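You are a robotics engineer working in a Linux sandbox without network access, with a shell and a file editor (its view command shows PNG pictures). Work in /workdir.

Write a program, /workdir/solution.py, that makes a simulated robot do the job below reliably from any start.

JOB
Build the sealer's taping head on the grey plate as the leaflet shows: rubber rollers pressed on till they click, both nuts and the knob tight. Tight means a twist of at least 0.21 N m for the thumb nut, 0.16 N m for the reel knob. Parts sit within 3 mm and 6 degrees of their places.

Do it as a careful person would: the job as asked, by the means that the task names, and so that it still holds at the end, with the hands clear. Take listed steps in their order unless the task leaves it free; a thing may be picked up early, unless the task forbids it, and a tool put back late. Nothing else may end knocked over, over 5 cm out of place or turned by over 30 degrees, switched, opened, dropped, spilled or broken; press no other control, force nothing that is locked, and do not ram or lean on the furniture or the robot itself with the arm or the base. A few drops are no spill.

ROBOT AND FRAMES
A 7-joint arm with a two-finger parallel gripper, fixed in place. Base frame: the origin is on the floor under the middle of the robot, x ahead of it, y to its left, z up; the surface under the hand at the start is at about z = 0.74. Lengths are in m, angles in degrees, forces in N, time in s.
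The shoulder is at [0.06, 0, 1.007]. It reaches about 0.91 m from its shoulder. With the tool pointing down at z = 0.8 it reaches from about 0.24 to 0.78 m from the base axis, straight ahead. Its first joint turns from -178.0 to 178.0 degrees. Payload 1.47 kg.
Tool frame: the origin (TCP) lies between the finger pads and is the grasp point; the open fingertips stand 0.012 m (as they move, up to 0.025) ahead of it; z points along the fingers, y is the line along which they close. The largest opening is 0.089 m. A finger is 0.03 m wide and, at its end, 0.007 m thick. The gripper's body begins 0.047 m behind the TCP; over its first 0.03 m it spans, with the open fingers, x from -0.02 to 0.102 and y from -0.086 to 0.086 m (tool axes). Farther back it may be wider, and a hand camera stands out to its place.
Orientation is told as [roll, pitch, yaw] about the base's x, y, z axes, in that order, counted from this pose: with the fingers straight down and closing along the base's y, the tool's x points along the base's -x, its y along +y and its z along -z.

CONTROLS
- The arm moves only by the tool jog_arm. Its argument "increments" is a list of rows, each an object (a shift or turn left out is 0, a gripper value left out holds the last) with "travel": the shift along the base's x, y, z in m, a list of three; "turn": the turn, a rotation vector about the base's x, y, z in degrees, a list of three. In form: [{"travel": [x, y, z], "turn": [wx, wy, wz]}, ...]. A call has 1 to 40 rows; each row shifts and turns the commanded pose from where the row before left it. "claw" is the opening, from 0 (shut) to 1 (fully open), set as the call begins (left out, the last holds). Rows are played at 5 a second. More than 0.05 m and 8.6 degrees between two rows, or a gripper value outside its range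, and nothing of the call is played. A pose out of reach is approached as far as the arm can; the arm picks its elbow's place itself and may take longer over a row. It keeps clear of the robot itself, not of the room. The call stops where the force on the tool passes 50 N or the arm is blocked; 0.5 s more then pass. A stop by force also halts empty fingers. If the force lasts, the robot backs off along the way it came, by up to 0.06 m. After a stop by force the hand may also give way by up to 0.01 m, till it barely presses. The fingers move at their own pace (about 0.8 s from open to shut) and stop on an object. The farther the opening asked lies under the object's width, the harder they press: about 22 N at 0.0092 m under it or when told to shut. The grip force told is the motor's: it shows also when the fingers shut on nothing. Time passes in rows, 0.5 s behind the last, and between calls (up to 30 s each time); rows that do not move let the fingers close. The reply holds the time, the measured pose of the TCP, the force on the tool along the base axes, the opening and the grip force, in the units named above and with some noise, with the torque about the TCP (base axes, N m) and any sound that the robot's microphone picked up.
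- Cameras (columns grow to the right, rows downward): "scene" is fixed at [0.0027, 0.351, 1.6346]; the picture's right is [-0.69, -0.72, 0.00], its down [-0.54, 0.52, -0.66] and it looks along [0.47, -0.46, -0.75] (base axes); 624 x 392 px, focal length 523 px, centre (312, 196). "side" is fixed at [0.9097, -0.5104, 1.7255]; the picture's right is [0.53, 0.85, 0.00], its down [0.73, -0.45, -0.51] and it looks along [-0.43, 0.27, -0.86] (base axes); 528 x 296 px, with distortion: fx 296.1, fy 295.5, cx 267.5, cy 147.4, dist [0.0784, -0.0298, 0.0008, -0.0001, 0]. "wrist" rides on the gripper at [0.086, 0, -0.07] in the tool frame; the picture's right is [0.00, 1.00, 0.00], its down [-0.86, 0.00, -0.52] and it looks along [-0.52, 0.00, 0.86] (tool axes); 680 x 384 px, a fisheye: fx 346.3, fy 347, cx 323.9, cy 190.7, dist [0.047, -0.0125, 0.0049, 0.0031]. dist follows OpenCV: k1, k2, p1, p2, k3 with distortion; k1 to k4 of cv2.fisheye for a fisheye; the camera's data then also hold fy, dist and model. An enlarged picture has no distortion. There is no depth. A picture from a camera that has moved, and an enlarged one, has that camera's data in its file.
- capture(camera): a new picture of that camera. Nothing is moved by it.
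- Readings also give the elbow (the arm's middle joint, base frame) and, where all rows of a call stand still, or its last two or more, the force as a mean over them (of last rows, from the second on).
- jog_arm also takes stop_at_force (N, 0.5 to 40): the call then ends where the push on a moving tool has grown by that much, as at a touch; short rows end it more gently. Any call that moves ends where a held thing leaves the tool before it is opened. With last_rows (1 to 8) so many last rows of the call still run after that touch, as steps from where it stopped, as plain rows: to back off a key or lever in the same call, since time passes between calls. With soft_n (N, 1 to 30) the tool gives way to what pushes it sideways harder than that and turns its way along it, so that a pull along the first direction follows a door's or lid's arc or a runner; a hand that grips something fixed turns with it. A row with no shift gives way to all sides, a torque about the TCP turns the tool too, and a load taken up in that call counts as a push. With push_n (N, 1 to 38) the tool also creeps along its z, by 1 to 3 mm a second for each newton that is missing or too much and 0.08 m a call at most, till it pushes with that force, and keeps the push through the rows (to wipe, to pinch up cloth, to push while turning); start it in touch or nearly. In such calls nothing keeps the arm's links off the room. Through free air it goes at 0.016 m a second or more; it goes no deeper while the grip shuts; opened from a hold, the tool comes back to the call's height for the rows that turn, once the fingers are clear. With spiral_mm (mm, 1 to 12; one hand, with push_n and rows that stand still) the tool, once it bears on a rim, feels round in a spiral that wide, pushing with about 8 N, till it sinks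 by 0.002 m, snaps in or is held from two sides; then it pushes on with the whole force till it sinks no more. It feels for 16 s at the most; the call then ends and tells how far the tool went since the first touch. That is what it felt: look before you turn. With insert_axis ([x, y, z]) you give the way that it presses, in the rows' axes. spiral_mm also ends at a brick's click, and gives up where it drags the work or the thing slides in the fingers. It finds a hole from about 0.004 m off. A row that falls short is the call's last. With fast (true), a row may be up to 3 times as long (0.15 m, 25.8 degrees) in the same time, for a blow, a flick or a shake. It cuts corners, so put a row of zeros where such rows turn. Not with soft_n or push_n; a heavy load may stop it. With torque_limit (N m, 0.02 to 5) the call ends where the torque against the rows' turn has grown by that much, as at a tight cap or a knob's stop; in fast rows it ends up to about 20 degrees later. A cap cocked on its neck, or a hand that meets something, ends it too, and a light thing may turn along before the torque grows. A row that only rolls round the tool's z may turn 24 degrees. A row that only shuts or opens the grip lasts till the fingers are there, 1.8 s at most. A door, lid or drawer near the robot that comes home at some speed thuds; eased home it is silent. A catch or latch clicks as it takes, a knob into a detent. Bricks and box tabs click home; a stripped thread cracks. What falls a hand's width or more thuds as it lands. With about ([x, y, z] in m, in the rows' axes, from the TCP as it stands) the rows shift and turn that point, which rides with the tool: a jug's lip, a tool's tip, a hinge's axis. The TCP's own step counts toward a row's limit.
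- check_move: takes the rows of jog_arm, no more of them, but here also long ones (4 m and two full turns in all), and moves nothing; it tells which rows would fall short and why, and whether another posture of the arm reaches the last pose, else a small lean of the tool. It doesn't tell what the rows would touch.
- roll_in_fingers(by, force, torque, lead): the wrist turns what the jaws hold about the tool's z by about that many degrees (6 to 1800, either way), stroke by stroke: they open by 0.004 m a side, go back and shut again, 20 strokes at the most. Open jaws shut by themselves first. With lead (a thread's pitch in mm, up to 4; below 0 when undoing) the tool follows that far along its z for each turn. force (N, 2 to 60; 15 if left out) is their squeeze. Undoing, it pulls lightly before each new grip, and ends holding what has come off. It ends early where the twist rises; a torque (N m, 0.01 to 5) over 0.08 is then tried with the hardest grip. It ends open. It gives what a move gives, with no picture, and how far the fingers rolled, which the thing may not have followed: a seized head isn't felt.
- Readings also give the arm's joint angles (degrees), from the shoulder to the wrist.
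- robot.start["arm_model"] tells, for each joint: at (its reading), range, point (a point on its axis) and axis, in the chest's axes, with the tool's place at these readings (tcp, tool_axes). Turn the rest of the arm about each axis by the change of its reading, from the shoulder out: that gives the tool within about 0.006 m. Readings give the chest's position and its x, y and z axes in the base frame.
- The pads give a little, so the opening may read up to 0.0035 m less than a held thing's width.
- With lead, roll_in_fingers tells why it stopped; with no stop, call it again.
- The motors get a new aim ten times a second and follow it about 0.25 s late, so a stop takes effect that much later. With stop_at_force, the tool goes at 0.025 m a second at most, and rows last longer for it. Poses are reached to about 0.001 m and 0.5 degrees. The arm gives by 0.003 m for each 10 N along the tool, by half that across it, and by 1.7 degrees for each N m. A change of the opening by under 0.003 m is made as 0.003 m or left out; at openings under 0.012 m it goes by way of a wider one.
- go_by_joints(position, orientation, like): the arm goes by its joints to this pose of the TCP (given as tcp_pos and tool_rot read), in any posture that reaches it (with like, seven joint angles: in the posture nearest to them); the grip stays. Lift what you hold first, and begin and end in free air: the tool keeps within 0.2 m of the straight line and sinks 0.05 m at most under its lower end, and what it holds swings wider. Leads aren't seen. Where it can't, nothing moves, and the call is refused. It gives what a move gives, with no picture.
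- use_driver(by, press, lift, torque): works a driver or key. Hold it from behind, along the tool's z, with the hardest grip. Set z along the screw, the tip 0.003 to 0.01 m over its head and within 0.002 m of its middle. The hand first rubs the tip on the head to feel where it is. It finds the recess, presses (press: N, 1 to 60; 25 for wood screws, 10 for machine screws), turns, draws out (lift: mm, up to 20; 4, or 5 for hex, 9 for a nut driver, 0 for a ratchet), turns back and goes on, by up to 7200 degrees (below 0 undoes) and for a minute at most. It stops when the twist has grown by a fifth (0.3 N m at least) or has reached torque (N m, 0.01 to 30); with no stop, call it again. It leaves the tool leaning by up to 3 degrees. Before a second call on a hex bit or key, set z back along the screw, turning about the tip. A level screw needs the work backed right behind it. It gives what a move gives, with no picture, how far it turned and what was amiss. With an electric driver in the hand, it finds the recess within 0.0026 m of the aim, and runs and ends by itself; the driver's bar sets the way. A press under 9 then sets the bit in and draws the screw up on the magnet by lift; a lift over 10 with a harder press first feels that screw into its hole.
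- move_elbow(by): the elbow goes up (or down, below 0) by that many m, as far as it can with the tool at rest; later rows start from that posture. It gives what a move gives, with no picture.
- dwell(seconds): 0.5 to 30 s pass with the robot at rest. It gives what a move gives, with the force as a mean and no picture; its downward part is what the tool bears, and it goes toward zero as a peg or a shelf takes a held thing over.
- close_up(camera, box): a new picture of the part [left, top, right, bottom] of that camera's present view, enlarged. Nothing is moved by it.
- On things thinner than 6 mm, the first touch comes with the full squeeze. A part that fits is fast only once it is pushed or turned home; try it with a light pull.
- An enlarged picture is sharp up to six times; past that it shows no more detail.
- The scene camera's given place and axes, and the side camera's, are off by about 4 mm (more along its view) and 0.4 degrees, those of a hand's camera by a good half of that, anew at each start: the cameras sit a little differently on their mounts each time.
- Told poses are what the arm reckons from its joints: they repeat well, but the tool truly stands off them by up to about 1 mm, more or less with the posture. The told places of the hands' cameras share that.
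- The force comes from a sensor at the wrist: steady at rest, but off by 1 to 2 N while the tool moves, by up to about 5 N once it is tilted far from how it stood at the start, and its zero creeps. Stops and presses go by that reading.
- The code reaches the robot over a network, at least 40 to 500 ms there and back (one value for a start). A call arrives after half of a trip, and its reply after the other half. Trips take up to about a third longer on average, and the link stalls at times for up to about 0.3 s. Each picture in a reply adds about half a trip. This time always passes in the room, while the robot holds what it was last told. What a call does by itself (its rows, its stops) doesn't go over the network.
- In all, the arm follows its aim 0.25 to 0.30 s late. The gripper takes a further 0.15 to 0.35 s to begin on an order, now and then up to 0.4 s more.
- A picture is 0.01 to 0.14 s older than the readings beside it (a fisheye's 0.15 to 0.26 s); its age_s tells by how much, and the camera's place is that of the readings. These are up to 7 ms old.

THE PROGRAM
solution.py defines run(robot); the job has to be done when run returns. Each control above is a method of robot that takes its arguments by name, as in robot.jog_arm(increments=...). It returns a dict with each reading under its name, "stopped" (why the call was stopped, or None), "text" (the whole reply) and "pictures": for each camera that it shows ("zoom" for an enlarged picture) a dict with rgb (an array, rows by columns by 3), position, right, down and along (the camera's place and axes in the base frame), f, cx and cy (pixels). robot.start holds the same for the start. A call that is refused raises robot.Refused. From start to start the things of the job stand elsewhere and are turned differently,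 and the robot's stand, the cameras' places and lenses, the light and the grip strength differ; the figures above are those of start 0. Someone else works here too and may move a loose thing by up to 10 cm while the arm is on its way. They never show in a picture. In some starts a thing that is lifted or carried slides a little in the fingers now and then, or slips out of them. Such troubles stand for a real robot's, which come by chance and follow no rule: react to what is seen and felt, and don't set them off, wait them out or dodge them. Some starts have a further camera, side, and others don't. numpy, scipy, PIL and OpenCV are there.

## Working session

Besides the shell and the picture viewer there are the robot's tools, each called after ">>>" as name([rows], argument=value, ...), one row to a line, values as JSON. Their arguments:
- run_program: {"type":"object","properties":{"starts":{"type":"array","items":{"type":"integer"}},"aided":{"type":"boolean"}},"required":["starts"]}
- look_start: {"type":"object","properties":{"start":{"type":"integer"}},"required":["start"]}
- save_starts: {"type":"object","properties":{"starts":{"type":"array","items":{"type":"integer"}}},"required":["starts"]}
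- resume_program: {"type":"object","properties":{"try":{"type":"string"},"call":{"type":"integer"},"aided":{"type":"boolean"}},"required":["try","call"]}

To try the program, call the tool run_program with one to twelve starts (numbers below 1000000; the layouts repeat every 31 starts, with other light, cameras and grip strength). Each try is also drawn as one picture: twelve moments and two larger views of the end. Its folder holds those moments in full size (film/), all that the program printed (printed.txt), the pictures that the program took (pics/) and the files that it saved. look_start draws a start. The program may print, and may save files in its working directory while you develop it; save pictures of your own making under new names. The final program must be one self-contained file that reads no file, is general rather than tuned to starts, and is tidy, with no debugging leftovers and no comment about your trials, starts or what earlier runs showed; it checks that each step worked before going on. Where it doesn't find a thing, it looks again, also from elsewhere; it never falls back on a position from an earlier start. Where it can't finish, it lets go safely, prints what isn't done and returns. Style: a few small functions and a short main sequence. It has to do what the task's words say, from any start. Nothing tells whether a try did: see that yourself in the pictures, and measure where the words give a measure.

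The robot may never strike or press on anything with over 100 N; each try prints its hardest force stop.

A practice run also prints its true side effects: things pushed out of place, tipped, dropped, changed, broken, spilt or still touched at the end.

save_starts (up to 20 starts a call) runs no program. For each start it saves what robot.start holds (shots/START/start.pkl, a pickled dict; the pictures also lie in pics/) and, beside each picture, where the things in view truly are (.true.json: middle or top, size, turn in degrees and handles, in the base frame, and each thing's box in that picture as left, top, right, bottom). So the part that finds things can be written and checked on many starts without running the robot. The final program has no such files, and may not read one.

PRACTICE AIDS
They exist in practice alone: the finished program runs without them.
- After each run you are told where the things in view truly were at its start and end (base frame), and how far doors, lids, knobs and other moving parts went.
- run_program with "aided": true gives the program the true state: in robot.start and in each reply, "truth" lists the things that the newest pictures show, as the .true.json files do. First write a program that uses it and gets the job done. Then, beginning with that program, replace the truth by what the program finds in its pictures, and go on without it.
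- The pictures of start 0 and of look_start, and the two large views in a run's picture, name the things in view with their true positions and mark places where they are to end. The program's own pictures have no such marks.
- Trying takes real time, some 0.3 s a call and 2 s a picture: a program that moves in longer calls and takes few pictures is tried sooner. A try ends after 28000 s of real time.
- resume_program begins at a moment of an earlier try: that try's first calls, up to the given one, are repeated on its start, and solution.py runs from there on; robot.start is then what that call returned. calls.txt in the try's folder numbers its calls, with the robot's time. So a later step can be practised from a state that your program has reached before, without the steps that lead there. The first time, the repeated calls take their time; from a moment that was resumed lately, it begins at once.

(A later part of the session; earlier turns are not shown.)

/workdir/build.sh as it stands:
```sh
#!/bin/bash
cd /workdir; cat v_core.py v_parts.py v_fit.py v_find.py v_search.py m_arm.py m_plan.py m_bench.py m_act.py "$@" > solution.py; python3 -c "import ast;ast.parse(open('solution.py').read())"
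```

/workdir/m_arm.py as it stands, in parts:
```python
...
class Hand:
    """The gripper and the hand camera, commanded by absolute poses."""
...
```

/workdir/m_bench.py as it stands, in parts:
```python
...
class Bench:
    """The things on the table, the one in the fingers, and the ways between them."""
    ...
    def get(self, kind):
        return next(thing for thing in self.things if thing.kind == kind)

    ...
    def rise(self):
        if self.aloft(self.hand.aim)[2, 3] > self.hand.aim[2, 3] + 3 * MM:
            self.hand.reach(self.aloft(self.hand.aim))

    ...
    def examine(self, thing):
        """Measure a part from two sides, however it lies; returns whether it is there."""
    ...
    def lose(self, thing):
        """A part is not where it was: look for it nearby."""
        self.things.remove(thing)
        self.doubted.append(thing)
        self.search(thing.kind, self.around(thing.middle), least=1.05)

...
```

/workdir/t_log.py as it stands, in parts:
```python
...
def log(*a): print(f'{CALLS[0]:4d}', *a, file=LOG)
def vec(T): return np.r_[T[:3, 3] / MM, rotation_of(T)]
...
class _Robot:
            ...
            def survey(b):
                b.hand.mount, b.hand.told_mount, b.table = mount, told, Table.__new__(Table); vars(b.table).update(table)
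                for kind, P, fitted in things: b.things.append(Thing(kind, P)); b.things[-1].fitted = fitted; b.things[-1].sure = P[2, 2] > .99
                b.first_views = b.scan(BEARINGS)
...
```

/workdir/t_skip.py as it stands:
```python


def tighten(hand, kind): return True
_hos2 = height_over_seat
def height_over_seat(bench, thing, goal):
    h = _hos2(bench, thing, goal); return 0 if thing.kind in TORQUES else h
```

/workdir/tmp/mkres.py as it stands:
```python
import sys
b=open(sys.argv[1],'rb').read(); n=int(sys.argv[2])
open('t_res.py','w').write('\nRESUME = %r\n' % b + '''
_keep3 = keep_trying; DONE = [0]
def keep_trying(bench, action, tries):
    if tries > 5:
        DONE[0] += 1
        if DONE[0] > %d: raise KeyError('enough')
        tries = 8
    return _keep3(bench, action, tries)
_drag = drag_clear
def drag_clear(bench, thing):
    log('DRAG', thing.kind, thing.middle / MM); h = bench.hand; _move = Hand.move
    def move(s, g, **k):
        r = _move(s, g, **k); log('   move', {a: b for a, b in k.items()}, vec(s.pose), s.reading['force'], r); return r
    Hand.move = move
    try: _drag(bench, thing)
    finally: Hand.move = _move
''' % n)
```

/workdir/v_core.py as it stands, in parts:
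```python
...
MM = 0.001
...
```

```bash
cd /workdir; cut -c1-220 runs/034_start234/log.txt | head -70
```

```text
  42 STEP nut clock 624 wall 511 cpu 2
  48   exam nut ok [ 667.5 -244.9  753.8] [ 0.3 -0.2  0. ] [0.1 0.2 0.4] best 0.78 last 0.74 
  48 DRAG nut [ 667.8 -245.1  753.8]
  49     jog_ shut F [-0.9  0.3  0.1] z 150.0 w 0.0 g 23   
  52    move {} [ 668.5 -244.6  807.2  127.5 -127.1   -0.2] [-0.8, 0.2, 0.0] None
  53     jog_ s4 F [-0.7  0.   0.4] z 51.5 w 0.0 g 22 row 8:   
  53    move {'stride': 0.003, 'stop_at_force': 4} [ 669.7 -244.8  791.5 -127.5  127.    -0.1] [-0.7, 0.0, 0.4] stopped in row 8: the force on the tool changed by as much as was asked; the commanded pose now lies on the 
  54    move {'stride': 0.004, 'push_n': 5, 'insert_axis': [0, 0, -1]} [ 620.4 -244.7  778.4 -127.5  127.    -0.1] [-0.9, 0.4, -0.1] None
  55    move {} [ 619.8 -244.7  880.8 -127.4  127.    -0.2] [-1.1, 0.1, 0.0] None
  55   LOSE nut
  67   locate nut [(2.29, array([ 646.3, -263. ,  748.6]), 0), (1.63, array([ 646.9, -263.3,  745.1]), 15), (0.84, array([ 564.1, -204.2,  766.2]), 89)] 
  73   exam nut ok [ 646.3 -263.   748.6] [0.1 0.9 0. ] [-0.  0.  0.] best 0.69 last 0.58 
  73 !! trouble: there is no room to take the nut
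  74 STEP nut clock 736 wall 660 cpu 50
  74 TAKE nut [ 646.4 -262.1  748.6] tilt 0/0 >0/0  [-24.  47.   0.  81.  -0.  51. 141.]
  78   conf nut [-0.1  0.1 -0. ] [-0.  0.  0.] 0.72  flip 0.37 
  81   conf nut [0.6 0.1 0. ] [-0.  0. -0.] 0.71  flip 0.34 
  84     jog_ shut F [-1.3  0.1  0.1] z 26.8 w 28.1 g 28   
  92   load nut [-0.2  0.6 -0.  -0.  -0.  -0. ] 0.63 0.66 
  92   fit take_aim plate [ 0.5  0.   0.  -0.   0.  -0. ] 0.76 
  94     jog_ s8 F [-1.   0.3  1. ] z 108.9 w 28.1 g 28 row 4:   
  96     jog_ s4 F [-2.3  0.5 -1.1] z 108.4 w 28.1 g 28 row 4:   
  96   ENGAGED nut off [0.45, -1.32, -6.93] F [-2.27, 0.63, 1.1]
  99   seat nut 7.2 0.78 TRUE [-0.  -0.2  6.9] tilt 0/0
  99 Traceback (most recent call last):
  File "solution.py", line 1638, in run
    _run(robot)
    ~~~~^^^^^^^
  File "solution.py", line 1496, in run
    while left and keep_trying(bench, lambda: fit_part(bench, left[0]), 20):
                   ~~~~~~~~~~~^^^^^^^^^^^^^^^^^^^^^^^^^^^^^^^^^^^^^^^^^^^^^
  File "solution.py", line 1655, in keep_trying
    if DONE[0] > 1: raise KeyError('enough')
                    ^^^^^^^^^^^^^^^^^^^^^^^^
KeyError: 'enough'

  99 END wall 744
```

```bash
cd /workdir; python3 tmp/mkres.py runs/028_start201/state0536.pkl 1; ./build.sh t_log.py t_skip.py t_res.py; sed -n '525,538p' runs/028_start201/calls.txt | cut -c1-100; grep -n -B12 -A6 '^ 536 STEP' runs/028_start201/log.txt | cut -c1-200
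```

```text
525 1150.2 s jog_arm
526 1150.6 s capture
527 1153.0 s go_by_joints
528 1155.2 s jog_arm
529 1155.7 s capture
530 1164.2 s go_by_joints
531 1165.6 s jog_arm
532 1166.1 s close_up
533 1171.0 s go_by_joints
534 1172.3 s jog_arm
535 1172.8 s close_up
536 1177.5 s jog_arm
537 1209.6 s go_by_joints
538 1211.0 s jog_arm
180- 498     jog_ shut F [-0.5 -0.6 -0.3] z 72.0 w 21.5 g 28   
181- 502   load hub [ 0.1  0.5 -0.2  0.   0.  -0.1] 0.81 0.81 
182- 502   fit take_aim plate [ 0.4 -1.1 -0.  -0.   0.  -0. ] 1.00 
183- 508   seat hub 0.1 0.85 
184- 508 STEP tape clock 1088 wall 1387 cpu 187
185- 508 TAKE tape [925.5 -94.5 764. ] tilt 39/1 >40/0  [-9. 81.  0. 33. -7. 27. 10.]
186- 513   conf tape [-0.5 -0.9  0. ] [-0.   0.   0.4] 1.00   
187- 516   conf tape [0. 0. 0.] [0. 0. 0.] 0.05 multi 0.13  TRUE [58.  55.4 -0. ] tilt 0/1
188- 516   LOSE tape
189- 529   locate tape [(2.45, array([982.4, -39.3, 764. ]), 1), (1.19, array([966.2, -42. , 764. ]), 0), (0.93, array([975.1, -25.2, 764. ]), 0)] 
190- 535   exam tape ok [982.4 -39.3 764. ] [ 1.  -0.2 -0.4] [-0.1 -0.4  0.9] best 0.90 last 0.72 
191- 535 !! trouble: the tape is not where it was
192: 536 STEP tape clock 1178 wall 1485 cpu 224
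193- 536   LOSE tape
194- 545   locate tape [(0.62, array([929.1, -47.3, 764.1]), 0), (0.54, array([916.5, -33.5, 764. ]), 0), (0.52, array([918.9, -56.8, 793.8]), 89)] TRUE [53.9  7.3 -0.1] tilt 0/0
195- 545 !! trouble: there is no room to take the tape
196- 546 STEP tape clock 1227 wall 1602 cpu 295
197- 579   locate tape [(2.33, array([982.7, -39.3, 764. ]), 0), (1.16, array([966.5, -39.8, 764. ]), 0), (0.98, array([971.8, -23.2, 764.1]), 0)] 
198- 585   exam tape ok [982.7 -39.3 764. ] [ 0.5  0.3 -0.4] [ 0.  -0.2  0.4] best 0.88 last 0.80 
```

>>> resume_program(try="028_start201", call=529, aided=true)

```text
start 201: the program ran to its end; ended at 1418 s after 104 calls; force stops 0; side effects: none; picture: runs/035_start201/film.png
truly, at the start (base frame, m): taping head plate middle [0.539, 0.161, 0.784], turned 133.0 degrees; long swing arm middle [0.261, 0.602, 0.77], turned 134.0 degrees; short swing arm middle [0.293, 0.272, 0.77], turned 147.0 degrees; knurled roller middle [0.554, 0.331, 0.767], turned 53.0 degrees; guide roller middle [0.17, 0.446, 0.767], turned -179.0 degrees; spacer tube middle [0.454, 0.522, 0.748], turned -46.0 degrees; spacer tube middle [0.632, 0.263, 0.769], turned 41.0 degrees; wiping brush middle [0.231, 0.391, 0.764], turned -122.0 degrees; cover plate middle [0.712, 0.266, 0.748], turned -40.0 degrees; reel hub middle [0.797, -0.002, 0.772], turned -62.0 degrees; parcel tape roll middle [0.926, -0.096, 0.764], turned 71.0 degrees; rubber roller middle [0.369, 0.462, 0.765], turned 175.0 degrees; rubber roller middle [0.385, 0.091, 0.757], turned 168.0 degrees; thumb nut middle [0.619, -0.117, 0.747], turned 122.0 degrees; thumb nut middle [0.858, 0.18, 0.747], turned 55.0 degrees; reel knob middle [0.7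, -0.085, 0.75], turned 173.0 degrees
truly, at the end (base frame, m): taping head plate middle [0.539, 0.16, 0.784], turned 132.0 degrees; long swing arm middle [0.621, 0.071, 0.782], turned 33.0 degrees; short swing arm middle [0.535, 0.151, 0.782], turned 54.0 degrees; knurled roller middle [0.56, 0.07, 0.779], turned -24.0 degrees; guide roller middle [0.537, 0.096, 0.779], turned 73.0 degrees; spacer tube middle [0.49, 0.146, 0.781], turned 178.0 degrees; spacer tube middle [0.606, 0.021, 0.781], turned -22.0 degrees; wiping brush middle [0.611, 0.139, 0.776], turned 133.0 degrees; cover plate middle [0.549, 0.083, 0.818], turned -48.0 degrees; reel hub middle [0.853, 0.054, 0.772], turned -63.0 degrees; parcel tape roll middle [0.457, 0.228, 0.776], turned 117.0 degrees; rubber roller middle [0.66, 0.097, 0.784], turned 167.0 degrees; rubber roller middle [0.398, 0.07, 0.757], turned -5.0 degrees; thumb nut middle [0.605, 0.02, 0.829], turned -1.0 degrees; thumb nut middle [0.491, 0.146, 0.829], turned -97.0 degrees; reel knob middle [0.7, -0.085, 0.75], turned 173.0 degrees
CRASH
```

```bash
cd /workdir; cut -c1-220 runs/035_start201/log.txt | head -60; grep -n 'STEP\|GAVE' runs/028_start201/log.txt | sed -n '10,30p' | cut -c1-100
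```

```text
  33 STEP tape clock 1193 wall 924 cpu 2
  33 DRAG tape [983.3 -39.5 763.6]
  34     jog_ shut F [-1.2 -0.9 -0.9] z 320.5 w 0.0 g 23   
  36    move {} [924.6 -32.9 829.4 156.3 -20.5  72.9] [-1.2, -2.4, -2.6] None
  37    move {'stride': 0.003, 'stop_at_force': 4} [924.2 -33.3 809.6 156.3 -20.5  72.9] [-1.2, -2.0, -2.6] None
  38    move {} [924.4 -32.9 883.4 156.2 -20.5  73. ] [-1.1, -2.4, -2.6] None
  38   LOSE tape
  47   locate tape [(2.53, array([926.1, -95.4, 764. ]), 1), (1.19, array([911.6, -86.6, 764.1]), 0), (0.8, array([ 923.7, -111.6,  764.1]), 0)] 
  53   exam tape ok [926.1 -95.4 764. ] [ 1.   0.2 -0.4] [-0.4 -0.4  0.9] best 0.91 last 0.73 
  53 !! trouble: there is no room to take the tape
  54 STEP tape clock 1279 wall 1084 cpu 98
  54 TAKE tape [927.1 -95.2 763.6] tilt 40/0 >40/0  [-9. 82.  0. 32. -7. 27. 10.]
  58   conf tape [-2.1 -0.8 -0. ] [-0.   0.  -0.3] 1.00   
  61   conf tape [ 0.1 -0.  -0. ] [-0.   0.  -0.1] 0.83   
  64     jog_ shut F [ 0.1 -1.3  0.6] z 52.8 w 21.5 g 28   
  79   load tape [-1.8  1.5 -1.4  0.2 -1.3  0.6] 0.32 0.86 
  81     jog_ s4 F [-1.7 -0.7 -3.3] z 54.5 w 21.5 g 28 row 9:   
  83 STEP tape clock 1370 wall 1198 cpu 134
  83 TAKE tape [245. 365. 764.] tilt 0/0 >0/0  [ 58.   3.   0. 146.  -0.  31.  28.]
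  87   conf tape [0.1 0.6 0. ] [-0.   0.1 -0.3] 0.98   
  90   conf tape [ 0.2 -0.   0. ] [ 0.1  0.  -1. ] 0.89   
  93     jog_ shut F [-0.2 -0.3 -0.3] z 55.0 w 18.8 g 28   
  99   load tape [ 0.3  0.5 -0.3  0.   0.   0. ] 0.82 0.72 
  99   fit take_aim plate [ 0.1 -0.   0.   0.  -0.  -0.2] 0.80 
 104   seat tape -2.8 0.96 TRUE [ 0.8  0.3 -3.4] tilt 0/0
 104 Traceback (most recent call last):
  File "solution.py", line 1638, in run
    _run(robot)
    ~~~~^^^^^^^
  File "solution.py", line 1496, in run
    while left and keep_trying(bench, lambda: fit_part(bench, left[0]), 20):
                   ~~~~~~~~~~~^^^^^^^^^^^^^^^^^^^^^^^^^^^^^^^^^^^^^^^^^^^^^
  File "solution.py", line 1655, in keep_trying
    if DONE[0] > 1: raise KeyError('enough')
                    ^^^^^^^^^^^^^^^^^^^^^^^^
KeyError: 'enough'

 104 END wall 1232
85: 245 STEP nut clock 512 wall 834 cpu 134
95: 266 STEP nut clock 554 wall 884 cpu 136
102: 284 STEP nut clock 603 wall 939 cpu 148
112: 305 STEP red roller clock 645 wall 993 cpu 150
122: 331 STEP red roller clock 706 wall 1043 cpu 155
131: 361 STEP black roller clock 769 wall 1098 cpu 157
142: 403 STEP black roller clock 858 wall 1169 cpu 168
151: 427 STEP black roller clock 916 wall 1218 cpu 171
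161: 450 STEP brush clock 965 wall 1268 cpu 173
169: 469 STEP hub clock 1004 wall 1304 cpu 176
176: 488 STEP hub clock 1050 wall 1348 cpu 185
184: 508 STEP tape clock 1088 wall 1387 cpu 187
192: 536 STEP tape clock 1178 wall 1485 cpu 224
196: 546 STEP tape clock 1227 wall 1602 cpu 295
199: 585 STEP tape clock 1291 wall 1669 cpu 305
204: 601 STEP tape clock 1358 wall 1802 cpu 372
208: 611 STEP tape clock 1406 wall 1901 cpu 428
211: 650 STEP tape clock 1474 wall 1951 cpu 435
215: 660 STEP tape clock 1522 wall 2044 cpu 494
218: 699 STEP tape clock 1588 wall 2111 cpu 502
223: 715 STEP tape clock 1652 wall 2218 cpu 564
```

```bash
cd /workdir; cat > t_e11.py <<'E'

_drag = drag_clear
def drag_clear(bench, thing):
    log('DRAG', thing.kind, thing.middle / MM); h = bench.hand; _move = Hand.move
    def move(s, g, **k):
        r = _move(s, g, **k); log('   move', {a: b for a, b in k.items()}, vec(s.pose), s.reading['force'], r and r[:60]); return r
    Hand.move = move
    try: _drag(bench, thing)
    finally: Hand.move = _move
def _run(robot):
    bench = Bench(robot); BENCH[0] = bench; bench.survey()
    for kind in ('tape', 'hub', 'cover', 'knob', 'red roller', 'long arm'):
        t = bench.get(kind)
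        try:
            bench.examine(t); drag_clear(bench, t); bench.examine(t) or bench.lose(t)
        except Trouble as e: log(e); bench.rise()
E
./build.sh t_log.py t_e11.py
```

```text
(no output)
```

>>> run_program(starts=[201,234], aided=true)

```text
start 201: the program ran to its end; ended at 604 s after 228 calls; force stops 0; side effects: none; picture: runs/036_start201/film.png
truly, at the start (base frame, m): taping head plate middle [0.539, 0.161, 0.784], turned 133.0 degrees; long swing arm middle [0.261, 0.602, 0.77], turned 134.0 degrees; short swing arm middle [0.293, 0.272, 0.77], turned 147.0 degrees; knurled roller middle [0.554, 0.331, 0.767], turned 53.0 degrees; guide roller middle [0.17, 0.446, 0.767], turned -179.0 degrees; spacer tube middle [0.454, 0.522, 0.748], turned -46.0 degrees; spacer tube middle [0.632, 0.263, 0.769], turned 41.0 degrees; wiping brush middle [0.231, 0.391, 0.764], turned -122.0 degrees; cover plate middle [0.712, 0.266, 0.748], turned -40.0 degrees; reel hub middle [0.797, -0.002, 0.772], turned -62.0 degrees; parcel tape roll middle [0.926, -0.096, 0.764], turned 71.0 degrees; rubber roller middle [0.369, 0.462, 0.765], turned 175.0 degrees; rubber roller middle [0.385, 0.091, 0.757], turned 168.0 degrees; thumb nut middle [0.619, -0.117, 0.747], turned 122.0 degrees; thumb nut middle [0.858, 0.18, 0.747], turned 55.0 degrees; reel knob middle [0.7, -0.085, 0.75], turned 173.0 degrees
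truly, at the end (base frame, m): taping head plate middle [0.539, 0.161, 0.784], turned 133.0 degrees; long swing arm middle [0.294, 0.626, 0.75], turned 137.0 degrees; short swing arm middle [0.293, 0.272, 0.77], turned 147.0 degrees; knurled roller middle [0.554, 0.331, 0.767], turned 53.0 degrees; guide roller middle [0.17, 0.446, 0.767], turned -179.0 degrees; spacer tube middle [0.454, 0.522, 0.748], turned -46.0 degrees; spacer tube middle [0.632, 0.263, 0.769], turned 41.0 degrees; wiping brush middle [0.231, 0.391, 0.764], turned -122.0 degrees; cover plate middle [0.703, 0.303, 0.748], turned -43.0 degrees; reel hub middle [0.811, 0.045, 0.772], turned -61.0 degrees; parcel tape roll middle [0.893, -0.105, 0.764], turned 71.0 degrees; rubber roller middle [0.371, 0.463, 0.765], turned -14.0 degrees; rubber roller middle [0.385, 0.091, 0.757], turned 168.0 degrees; thumb nut middle [0.619, -0.117, 0.747], turned 122.0 degrees; thumb nut middle [0.858, 0.18, 0.747], turned 55.0 degrees; reel knob middle [0.7, -0.085, 0.75], turned 173.0 degrees

start 234: the program ran to its end; ended at 666 s after 266 calls; force stops 0; side effects: none; picture: runs/036_start234/film.png
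truly, at the start (base frame, m): taping head plate middle [0.493, -0.201, 0.784], turned -88.0 degrees; long swing arm middle [0.361, 0.202, 0.77], turned 144.0 degrees; short swing arm middle [0.405, 0.001, 0.77], turned 178.0 degrees; knurled roller middle [0.588, -0.003, 0.775], turned -144.0 degrees; guide roller middle [0.558, 0.297, 0.767], turned -40.0 degrees; spacer tube middle [0.32, 0.128, 0.769], turned 132.0 degrees; spacer tube middle [0.465, 0.152, 0.769], turned -136.0 degrees; wiping brush middle [0.314, 0.015, 0.764], turned 34.0 degrees; cover plate middle [0.32, -0.303, 0.748], turned 82.0 degrees; reel hub middle [0.521, -0.493, 0.772], turned -17.0 degrees; parcel tape roll middle [0.578, -0.681, 0.764], turned 81.0 degrees; rubber roller middle [0.502, 0.281, 0.757], turned -168.0 degrees; rubber roller middle [0.338, -0.122, 0.757], turned 36.0 degrees; thumb nut middle [0.635, -0.282, 0.747], turned -2.0 degrees; thumb nut middle [0.414, -0.637, 0.747], turned 176.0 degrees; reel knob middle [0.299, -0.503, 0.75], turned 129.0 degrees
truly, at the end (base frame, m): taping head plate middle [0.493, -0.201, 0.784], turned -88.0 degrees; long swing arm middle [0.39, 0.236, 0.75], turned 142.0 degrees; short swing arm middle [0.405, 0.001, 0.77], turned 178.0 degrees; knurled roller middle [0.588, -0.003, 0.775], turned -144.0 degrees; guide roller middle [0.558, 0.297, 0.767], turned -40.0 degrees; spacer tube middle [0.32, 0.128, 0.769], turned 132.0 degrees; spacer tube middle [0.465, 0.152, 0.769], turned -136.0 degrees; wiping brush middle [0.314, 0.015, 0.764], turned 34.0 degrees; cover plate middle [0.325, -0.34, 0.748], turned 82.0 degrees; reel hub middle [0.569, -0.494, 0.772], turned -17.0 degrees; parcel tape roll middle [0.555,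 -0.641, 0.764], turned 81.0 degrees; rubber roller middle [0.504, 0.282, 0.757], turned 7.0 degrees; rubber roller middle [0.338, -0.122, 0.757], turned 36.0 degrees; thumb nut middle [0.635, -0.282, 0.747], turned -2.0 degrees; thumb nut middle [0.414, -0.637, 0.747], turned 176.0 degrees; reel knob middle [0.349, -0.505, 0.75], turned 129.0 degrees
```

```bash
cd /workdir; for s in 201 234; do grep -v 'jog_ shut\|calib\|table' runs/036_start$s/log.txt | cut -c1-200 | grep -v "move {}"; echo; done
```

```text
  33   locate plate [(1.99, array([539.3, 158.8, 749.6]), 0), (1.32, array([516.2, 183.5, 749.6]), 0), (1.26, array([562.5, 133.9, 749.6]), 0)] 
  46   locate cover [(2.01, array([711.2, 266.8, 744.7]), 0), (1.68, array([725.2, 255.1, 744.7]), 0), (1.67, array([698. , 278. , 744.7]), 0)] 
  46   locate leaflet [(2.55, array([748.8, 445.6, 868.2]), 60), (1.74, array([736.8, 460.4, 865.5]), 59), (1.59, array([763.8, 434.1, 865.8]), 59)] 
  46   locate peg board [(1.36, array([389.1, 445.1, 744.3]), 0), (1.24, array([409.8, 424.5, 744.3]), 0), (1.18, array([344.1, 489.8, 744.3]), 0)] 
  46   locate tape [(2.36, array([927. , -94.3, 764. ]), 0), (1.15, array([910.3, -94.8, 764.1]), 0), (1.03, array([926.1, -78.9, 764. ]), 0)] 
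  46   locate hub [(1.96, array([796.9,  -0.6, 758.2]), 0), (0.77, array([784.3, -10.3, 758.2]), 0), (0.7, array([790.5,  13.9, 758.2]), 0)] 
  46   locate long arm [(1.83, array([265.9, 595.8, 756. ]), 0), (1.32, array([254. , 608.4, 756. ]), 0), (1.27, array([255. , 607.5, 756. ]), 0)] 
  46   locate short arm [(1.8, array([299.5, 267.9, 757.1]), 0), (1.44, array([142.3, 599.9, 747. ]), 78), (1.33, array([315. , 409.9, 750.1]), 88)] 
  46   locate red roller [(2.36, array([368.8, 461.7, 765. ]), 90), (1.18, array([379.4, 468.1, 765.7]), 89), (1.15, array([374. , 451.1, 765. ]), 79)] 
  46   locate black roller [(1.94, array([385.7,  90.9, 757.9]), 90), (1.34, array([696.5, -88.8, 756. ]), 89), (0.99, array([223.7, 386.7, 758.5]), 80)] 
  46   locate brush [(2.19, array([231.7, 390.3, 764.2]), 0), (1.09, array([242.8, 379. , 756.5]), 78), (0.96, array([252.7, 397.9, 764.2]), 0)] 
  46   locate knob [(1.83, array([699.2, -83.6, 752.2]), 0), (1.43, array([701.7, -83.9, 747.6]), 12), (0.91, array([693.8, -97.8, 752.2]), 0)] 
  46   locate nut [(1.99, array([ 618.8, -116.7,  748.6]), 0), (1.76, array([858.6, 182.7, 748.6]), 0), (1.6, array([ 619.1, -117. ,  748.8]), 11)] 
  46   locate nut [(1.76, array([858.6, 182.7, 748.6]), 0), (1.49, array([858.4, 182. , 747.7]), 21), (1.31, array([697.9, 292.5, 758. ]), 81)] 
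  46   locate knurled roller [(2.32, array([553.1, 331.5, 767.5]), 0), (1.01, array([747.9, 207.4, 771.5]), 0), (0.97, array([757.1, 214.3, 753. ]), 88)] 
  46   locate guide roller [(2.26, array([169.7, 445. , 767.5]), 0), (0.7, array([163. , 428.8, 746.9]), 86), (0.44, array([151.7, 442.9, 749.6]), 81)] 
  46   locate spacer [(1.78, array([453.9, 524. , 747.7]), 78), (1.56, array([631.9, 264. , 769. ]), 0), (0.95, array([584.8, 486.3, 768.9]), 0)] TRUE [ 0.1 -2.   0.3] tilt 90/78
  46   locate spacer [(1.56, array([631.9, 264. , 769. ]), 0), (1.29, array([445.9, 528.3, 758.6]), 78), (0.95, array([584.8, 486.3, 768.9]), 0)] 
  53   exam tape ok [927.  -94.3 764. ] [ 0.4 -1.  -0.4] [-0.4 -0.4  0.3] best 0.92 last 0.71 
  53 DRAG tape [927.4 -95.3 763.6]
  57     jog_ s4 F [-2.4 -1.3 -1.3] z 74.4 w 0.0 g 22 row 8:   
  57    move {'stride': 0.003, 'stop_at_force': 4} [ 869.3  -95.   814.4 -147.6  -39.7  -68.7] [-2.4, -1.3, -1.3] stopped in row 8: the force on the tool changed by as much a
  58    move {'stride': 0.004, 'push_n': 5, 'insert_axis': [0, 0, -1]} [ 821.8 -107.8  805.  -147.5  -39.7  -68.9] [-2.1, -0.8, -1.8] None
  65   exam tape FAILED [927.4 -95.3 763.6] [0. 0. 0.] [ 0.  0. -0.] best 0.09 last 0.09 TRUE [-34.4  -9.7   0.4] tilt 0/0
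  65   LOSE tape
  77   locate tape [(2.39, array([ 893.7, -104.2,  764. ]), 0), (1.14, array([ 877.2, -103.4,  764. ]), 0), (0.98, array([882.4, -89. , 764.1]), 0)] 
  83   exam tape ok [ 893.7 -104.2  764. ] [-0.1  0.4 -0.4] [-0.4 -0.5  0.8] best 0.91 last 0.83 
  89   exam hub ok [796.9  -0.6 758.2] [-0.6 -0.1 -0.3] [-0.1  0.1  0.2] best 0.87 last 0.81 
  89 DRAG hub [796.3  -0.7 757.9]
  93     jog_ s4 F [-0.2 -1.  -0.5] z 91.6 w 0.0 g 23 row 8:   
  93    move {'stride': 0.003, 'stop_at_force': 4} [792.9  -0.3 831.6 175.7  -0.   38.8] [-0.2, -1.0, -0.5] stopped in row 8: the force on the tool changed by as much a
  94    move {'stride': 0.004, 'push_n': 5, 'insert_axis': [0, 0, -1]} [807.9  46.1 831.6 175.4  -0.2  39.5] [-1.2, -2.9, 5.6] None
 102   exam hub FAILED [796.3  -0.7 757.9] [0. 0. 0.] [ 0. -0.  0.] best 0.10 last 0.06 TRUE [14.7 45.7  0.3] tilt 0/0
 102   LOSE hub
 111   locate hub [(1.99, array([810.9,  45.6, 758.2]), 0), (0.77, array([803.5,  32.2, 758.2]), 0), (0.73, array([802.8,  60.2, 758.2]), 0)] 
 117   exam hub ok [810.9  45.6 758.2] [-0.2  0.2 -0.3] [-0.   0.2 -0.1] best 0.85 last 0.75 
 123   exam cover ok [711.2 266.8 744.7] [ 0.5 -0.3 -0.4] [0.1 0.3 0.1] best 0.89 last 0.89 
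 123 DRAG cover [711.7 266.5 744.2]
 127     jog_ s4 F [-0.4 -0.2  0.5] z 39.7 w 0.0 g 22 row 8:   
 127    move {'stride': 0.003, 'stop_at_force': 4} [668.7 279.2 779.7 179.9   0.2  -0.3] [-0.4, -0.2, 0.5] stopped in row 8: the force on the tool changed by as much a
 128    move {'stride': 0.004, 'push_n': 5, 'insert_axis': [0, 0, -1]} [656.  327.6 779.2 179.8   0.2   0. ] [0.2, -1.4, 5.0] None
 135   exam cover FAILED [711.7 266.5 744.2] [0. 0. 0.] [ 0. -0.  0.] best 0.40 last 0.29 TRUE [-8.8 36.5  0.3] tilt 0/0
 135   LOSE cover
 147   locate cover [(2.02, array([701.4, 303.6, 744.7]), 0), (1.71, array([688.5, 315.6, 744.7]), 0), (1.67, array([715.1, 291.1, 744.7]), 0)] 
 153   exam cover ok [701.4 303.6 744.7] [ 0.7 -0.1 -0.4] [-0.   0.2 -0.1] best 0.87 last 0.87 
 159   exam knob ok [699.2 -83.6 752.2] [ 1.1 -0.6  1.4] [-5.4 -7.5  4.6] best 0.51 last 0.44 TRUE [-0.6 -0.6 -1.3] tilt 0/9
 159 DRAG knob [700.3 -84.2 753.7]
 163    move {'stride': 0.003, 'stop_at_force': 4} [712.2 -97.9 787.5 171.  -22.5  38.1] [0.0, -1.3, -0.9] None
 170   exam knob ok [700.3 -84.2 753.7] [-0.8  1.  -1.4] [5.  7.8 0.1] best 0.50 last 0.45 
 176   exam red roller ok [368.8 461.7 765. ] [ 0.7  0.1 -0.1] [-0.  -0.3  0.3] best 0.91 last 0.77 
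 176 DRAG red roller [369.5 461.9 764.9]
 180     jog_ s4 F [-0.2 -0.5  0.2] z 65.7 w 0.0 g 22 row 8:   
 180    move {'stride': 0.003, 'stop_at_force': 4} [365.1 441.8 805.7 155.8  90.   -0.1] [-0.2, -0.5, 0.2] stopped in row 8: the force on the tool changed by as much a
 181    move {'stride': 0.004, 'push_n': 5, 'insert_axis': [0, 0, -1]} [391.  485.8 809.5 155.8  90.1  -0.1] [-0.5, -2.9, 8.0] None
 189   exam red roller ok [369.5 461.9 764.9] [2.3 2.  0. ] [-0.  -0.2  0.2] best 0.90 last 0.78 
 195   exam long arm ok [265.9 595.8 756. ] [ 0.3  0.1 -0.4] [ 0.  -0.   0.5] best 0.88 last 0.85 
 195 DRAG long arm [266.2 595.9 755.6]
 199     jog_ s4 F [-0.2 -0.4 -0.5] z 83.7 w 0.0 g 23 row 8:   
 199    move {'stride': 0.003, 'stop_at_force': 4} [ 228.   635.1  823.7 -142.5 -109.8    0.3] [-0.2, -0.4, -0.5] stopped in row 8: the force on the tool changed by as much a
 200    move {'stride': 0.004, 'push_n': 5, 'insert_axis': [0, 0, -1]} [ 270.7  659.7  808.2 -142.5 -109.8    0.3] [-0.2, -0.4, -0.4] None
 207   exam long arm FAILED [266.2 595.9 755.6] [0. 0. 0.] [ 0.  0. -0.] best 0.37 last 0.26 TRUE [ 33.9  24.  -19.3] tilt 92/0
 207   LOSE long arm
 222   locate long arm [(1.94, array([290.3, 610.1, 750.8]), 89), (1.4, array([261.1, 604. , 756. ]), 0), (1.35, array([276.7, 589.4, 756. ]), 0)] 
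 228   exam long arm ok [290.3 610.1 750.8] [ 0.2 -0.6 -0.2] [-3.   1.6  0.2] best 0.87 last 0.80 
 228 END wall 774

  45   locate plate [(2.09, array([ 497. , -199.8,  749.6]), 0), (1.47, array([ 495.8, -165.3,  749.6]), 0), (1.47, array([ 498.2, -233.5,  749.6]), 0)] 
  58   locate cover [(2.24, array([ 320.2, -302.4,  744.7]), 0), (1.87, array([ 317.5, -320.5,  744.7]), 0), (1.82, array([ 322.6, -284.2,  744.7]), 0)] 
  58   locate leaflet [(2.58, array([ 749.5, -175.8,  868. ]), 59), (1.88, array([ 748.7, -156.9,  867.9]), 60), (1.75, array([ 749.7, -194.4,  868.3]), 60)] 
  58   locate peg board [(1.58, array([539.1, 100.2, 744.3]), 0), (1.14, array([538.9,  79.4, 744.3]), 0), (1.07, array([539.2, 131.4, 744.3]), 0)] 
  58   locate tape [(2.43, array([ 576.2, -680.7,  764.1]), 0), (1.21, array([ 576.6, -663. ,  764. ]), 0), (1.19, array([ 561.9, -671.8,  764.1]), 0)] 
  58   locate hub [(2.05, array([ 519.8, -492.5,  758.2]), 0), (0.81, array([ 512.5, -505.7,  758.2]), 0), (0.74, array([ 536. , -494.3,  758.2]), 0)] 
  58   locate long arm [(1.93, array([367.1, 197.2, 756. ]), 0), (1.17, array([377.6, 189.4, 756. ]), 0), (1.04, array([364.5, 204.4, 745.7]), 77)] 
  58   locate short arm [(1.9, array([412.3,   2. , 757.1]), 0), (1.49, array([748.4, 367.8, 748.8]), 87), (1.43, array([661. , 368.7, 747. ]), 84)] 
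  58   locate red roller [(2.1, array([501.2, 280.4, 757.6]), 89), (1.36, array([492.6, 289.5, 756.4]), 90), (1.32, array([494.9, 268.4, 756.6]), 90)] 
  58   locate black roller [(1.96, array([ 338.2, -121.5,  757.3]), 89), (1.38, array([ 304.1, -504.7,  756.9]), 89), (1.25, array([ 340. , -136.2,  755.5]), 84)] 
  58   locate brush [(2.0, array([312.2,  16.8, 764.2]), 0), (1.08, array([327.5,  26.6, 764.2]), 0), (0.74, array([290.6,  13.5, 764.2]), 0)] 
  58   locate knob [(1.93, array([ 297.8, -502.7,  752.2]), 0), (1.41, array([ 297.9, -502.5,  748.8]), 13), (0.87, array([770.1, 376.6, 759.7]), 86)] 
  58   locate nut [(2.24, array([ 412.9, -636.5,  748.6]), 0), (2.2, array([ 634.7, -282. ,  748.6]), 0), (1.74, array([ 635.3, -282.7,  747. ]), 2)] 
  58   locate nut [(2.2, array([ 634.7, -282. ,  748.6]), 0), (1.74, array([ 635.3, -282.7,  747. ]), 2), (1.17, array([ 306.6, -310. ,  758.6]), 89)] 
  58   locate knurled roller [(1.99, array([587.4,  -2.7, 775.6]), 0), (1.02, array([ 408. , -616.8,  767.5]), 0), (0.89, array([ 314.7, -325.6,  753.5]), 89)] 
  58   locate guide roller [(2.24, array([557.9, 297. , 767.6]), 0), (0.73, array([543.2, 307.4, 767.5]), 0), (0.65, array([543. , 292.5, 749.7]), 89)] 
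  58   locate spacer [(1.86, array([320. , 128.9, 768.9]), 0), (1.83, array([464.1, 151.8, 768.9]), 0), (0.99, array([277.7, 372.7, 745.8]), 87)] 
  58   locate spacer [(1.83, array([464.1, 151.8, 768.9]), 0), (0.99, array([277.7, 372.7, 745.8]), 87), (0.77, array([837. , 369.3, 741.8]), 90)] 
  65   exam tape ok [ 576.2 -680.7  764.1] [ 1.1  0.  -0.4] [-0.3 -0.1  0.4] best 0.85 last 0.65 
  65 DRAG tape [ 577.3 -680.7  763.6]
  69     jog_ s4 F [0.4 0.  1.1] z 74.4 w 0.0 g 22 row 8:   
  69    move {'stride': 0.003, 'stop_at_force': 4} [ 538.  -641.7  814.4  162.8    0.    76.2] [0.4, 0.0, 1.1] stopped in row 8: the force on the tool changed by as much a
  70    move {'stride': 0.004, 'push_n': 5, 'insert_axis': [0, 0, -1]} [ 514.1 -599.3  814.4  162.3    0.1   76.5] [1.2, -1.1, 5.2] None
  78   exam tape FAILED [ 577.3 -680.7  763.6] [0. 0. 0.] [0. 0. 0.] best 0.09 last 0.07 TRUE [-22.3  39.7   0.4] tilt 0/0
  78   LOSE tape
  90   locate tape [(2.56, array([ 553.5, -640. ,  764. ]), 0), (1.26, array([ 540.9, -628.9,  764.1]), 0), (1.0, array([ 536.2, -609.1,  764. ]), 0)] 
  96   exam tape ok [ 553.5 -640.   764. ] [ 0.6 -0.4 -0.4] [-0.1 -0.2  1.1] best 0.91 last 0.78 
 102   exam hub ok [ 519.8 -492.5  758.2] [ 0.7  0.  -0.4] [ 0.1  0.1 -0.1] best 0.86 last 0.84 
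 102 DRAG hub [ 520.5 -492.5  757.9]
 106     jog_ s4 F [-0.4  0.2  0.7] z 91.8 w 0.0 g 23 row 8:   
 106    move {'stride': 0.003, 'stop_at_force': 4} [ 518.1 -489.8  831.8  154.5  -63.9   34.4] [-0.4, 0.2, 0.7] stopped in row 8: the force on the tool changed by as much a
 107    move {'stride': 0.004, 'push_n': 5, 'insert_axis': [0, 0, -1]} [ 567.1 -491.4  831.9  154.2  -63.9   34.5] [-2.0, 0.1, 5.7] None
 115   exam hub FAILED [ 520.5 -492.5  757.9] [0. 0. 0.] [-0.  0.  0.] best 0.10 last 0.09 TRUE [48.5 -1.5  0.4] tilt 0/0
 115   LOSE hub
 127   locate hub [(2.13, array([ 568.2, -493.7,  758.2]), 0), (0.84, array([ 584.1, -492.8,  758.2]), 0), (0.77, array([ 560.1, -504.5,  758.2]), 0)] 
 133   exam hub ok [ 568.2 -493.7  758.2] [ 0.7  0.1 -0.4] [ 0.1  0.  -0.2] best 0.87 last 0.87 
 139   exam cover ok [ 320.2 -302.4  744.7] [-0.5 -0.6 -0.5] [ 0.2 -0.1 -0.1] best 0.92 last 0.88 
 139 DRAG cover [ 319.7 -303.   744.2]
 143     jog_ s4 F [-0.6  0.6  0.6] z 40.0 w 0.0 g 22 row 7:   
 143    move {'stride': 0.003, 'stop_at_force': 4} [ 307.4 -257.8  780.   166.3  -68.7   -0.2] [-0.6, 0.6, 0.6] stopped in row 7: the force on the tool changed by as much a
 144    move {'stride': 0.004, 'push_n': 5, 'insert_axis': [0, 0, -1]} [ 308.2 -307.6  780.1 -166.4   68.7    0. ] [-0.4, 2.9, 5.9] None
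 151   exam cover FAILED [ 319.7 -303.   744.2] [0. 0. 0.] [-0.  0.  0.] best 0.48 last 0.35 TRUE [  5.3 -37.    0.4] tilt 0/0
 151   LOSE cover
 166   locate cover [(2.32, array([ 325.1, -339.6,  744.7]), 0), (1.96, array([ 322.6, -357.6,  744.7]), 0), (1.93, array([ 327.6, -321.7,  744.7]), 0)] 
 172   exam cover ok [ 325.1 -339.6  744.7] [-0.2  0.1 -0.4] [ 0.1 -0.  -0.1] best 0.92 last 0.90 
 178   exam knob ok [ 297.8 -502.7  752.2] [1.2 0.6 0. ] [-0.  0.  0.] best 0.59 last 0.59 
 178 DRAG knob [ 299.  -502.1  752.2]
 182     jog_ s4 F [-0.7  0.5  0.5] z 43.9 w 0.0 g 23 row 8:   
 182    move {'stride': 0.003, 'stop_at_force': 4} [ 292.2 -488.7  783.9  156.   -89.7   -0.2] [-0.7, 0.5, 0.5] stopped in row 8: the force on the tool changed by as much a
 183    move {'stride': 0.004, 'push_n': 5, 'insert_axis': [0, 0, -1]} [ 342.1 -490.   783.8  155.8  -89.8   -0. ] [-2.5, 0.5, 5.0] None
 191   exam knob FAILED [ 299.  -502.1  752.2] [0. 0. 0.] [ 0. -0.  0.] best 0.18 last 0.13 TRUE [50.  -2.9  0.1] tilt 0/0
 191   LOSE knob
 200   locate knob [(2.08, array([ 347.7, -504.6,  752.2]), 0), (1.52, array([ 348.5, -504.6,  746.9]), 6), (0.95, array([ 514.2, -369.6,  771.9]), 85)] 
 206   exam knob ok [ 347.7 -504.6  752.2] [1.1 0.  0. ] [-0. -0.  0.] best 0.58 last 0.58 
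 212   exam red roller ok [501.2 280.4 757.6] [ 0.4  0.4 -0.6] [ 1.3  0.3 -1.3] best 0.92 last 0.92 
 212 DRAG red roller [501.6 280.8 756.9]
 216     jog_ s4 F [-0.6  0.6  0.1] z 57.9 w 0.0 g 23 row 8:   
 216    move {'stride': 0.003, 'stop_at_force': 4} [504.4 264.  797.9 173.9  46.4   0.3] [-0.6, 0.6, 0.1] stopped in row 8: the force on the tool changed by as much a
 217    move {'stride': 0.004, 'push_n': 5, 'insert_axis': [0, 0, -1]} [491.  312.7 794.1 173.8  46.4   0.2] [-0.9, 0.6, -0.3] None
 224   exam red roller ok [501.6 280.8 756.9] [2.8 0.8 0. ] [-0.   0.1  0.2] best 0.97 last 0.97 
 230   exam long arm ok [367.1 197.2 756. ] [ 0.6 -0.8 -0.4] [-0.  -0.1  0.1] best 0.95 last 0.95 
 230 DRAG long arm [367.7 196.5 755.6]
 234     jog_ s4 F [-0.9  0.8 -0.2] z 84.3 w 0.0 g 23 row 7:   
 234    move {'stride': 0.003, 'stop_at_force': 4} [ 323.8  229.1  824.3 -166.2  -68.8    0.1] [-0.9, 0.8, -0.2] stopped in row 7: the force on the tool changed by as much a
 235    move {'stride': 0.004, 'push_n': 5, 'insert_axis': [0, 0, -1]} [359.  264.3 812.5 166.3  68.9  -0. ] [-1.1, 0.8, -0.3] None
 242   exam long arm FAILED [367.7 196.5 755.6] [0. 0. 0.] [ 0.  0. -0.] best 0.29 last 0.22 TRUE [ 29.3  34.4 -19.3] tilt 92/0
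 242   LOSE long arm
 260   locate long arm [(1.89, array([388.2, 220.5, 750.9]), 88), (1.0, array([402.2, 209.7, 752.3]), 87), (0.97, array([367.2, 228.2, 754.2]), 83)] 
 266   exam long arm ok [388.2 220.5 750.9] [ 0.2 -0.5 -0.3] [-0.1 -1.  -0.3] best 0.87 last 0.82 
 266 END wall 867
```

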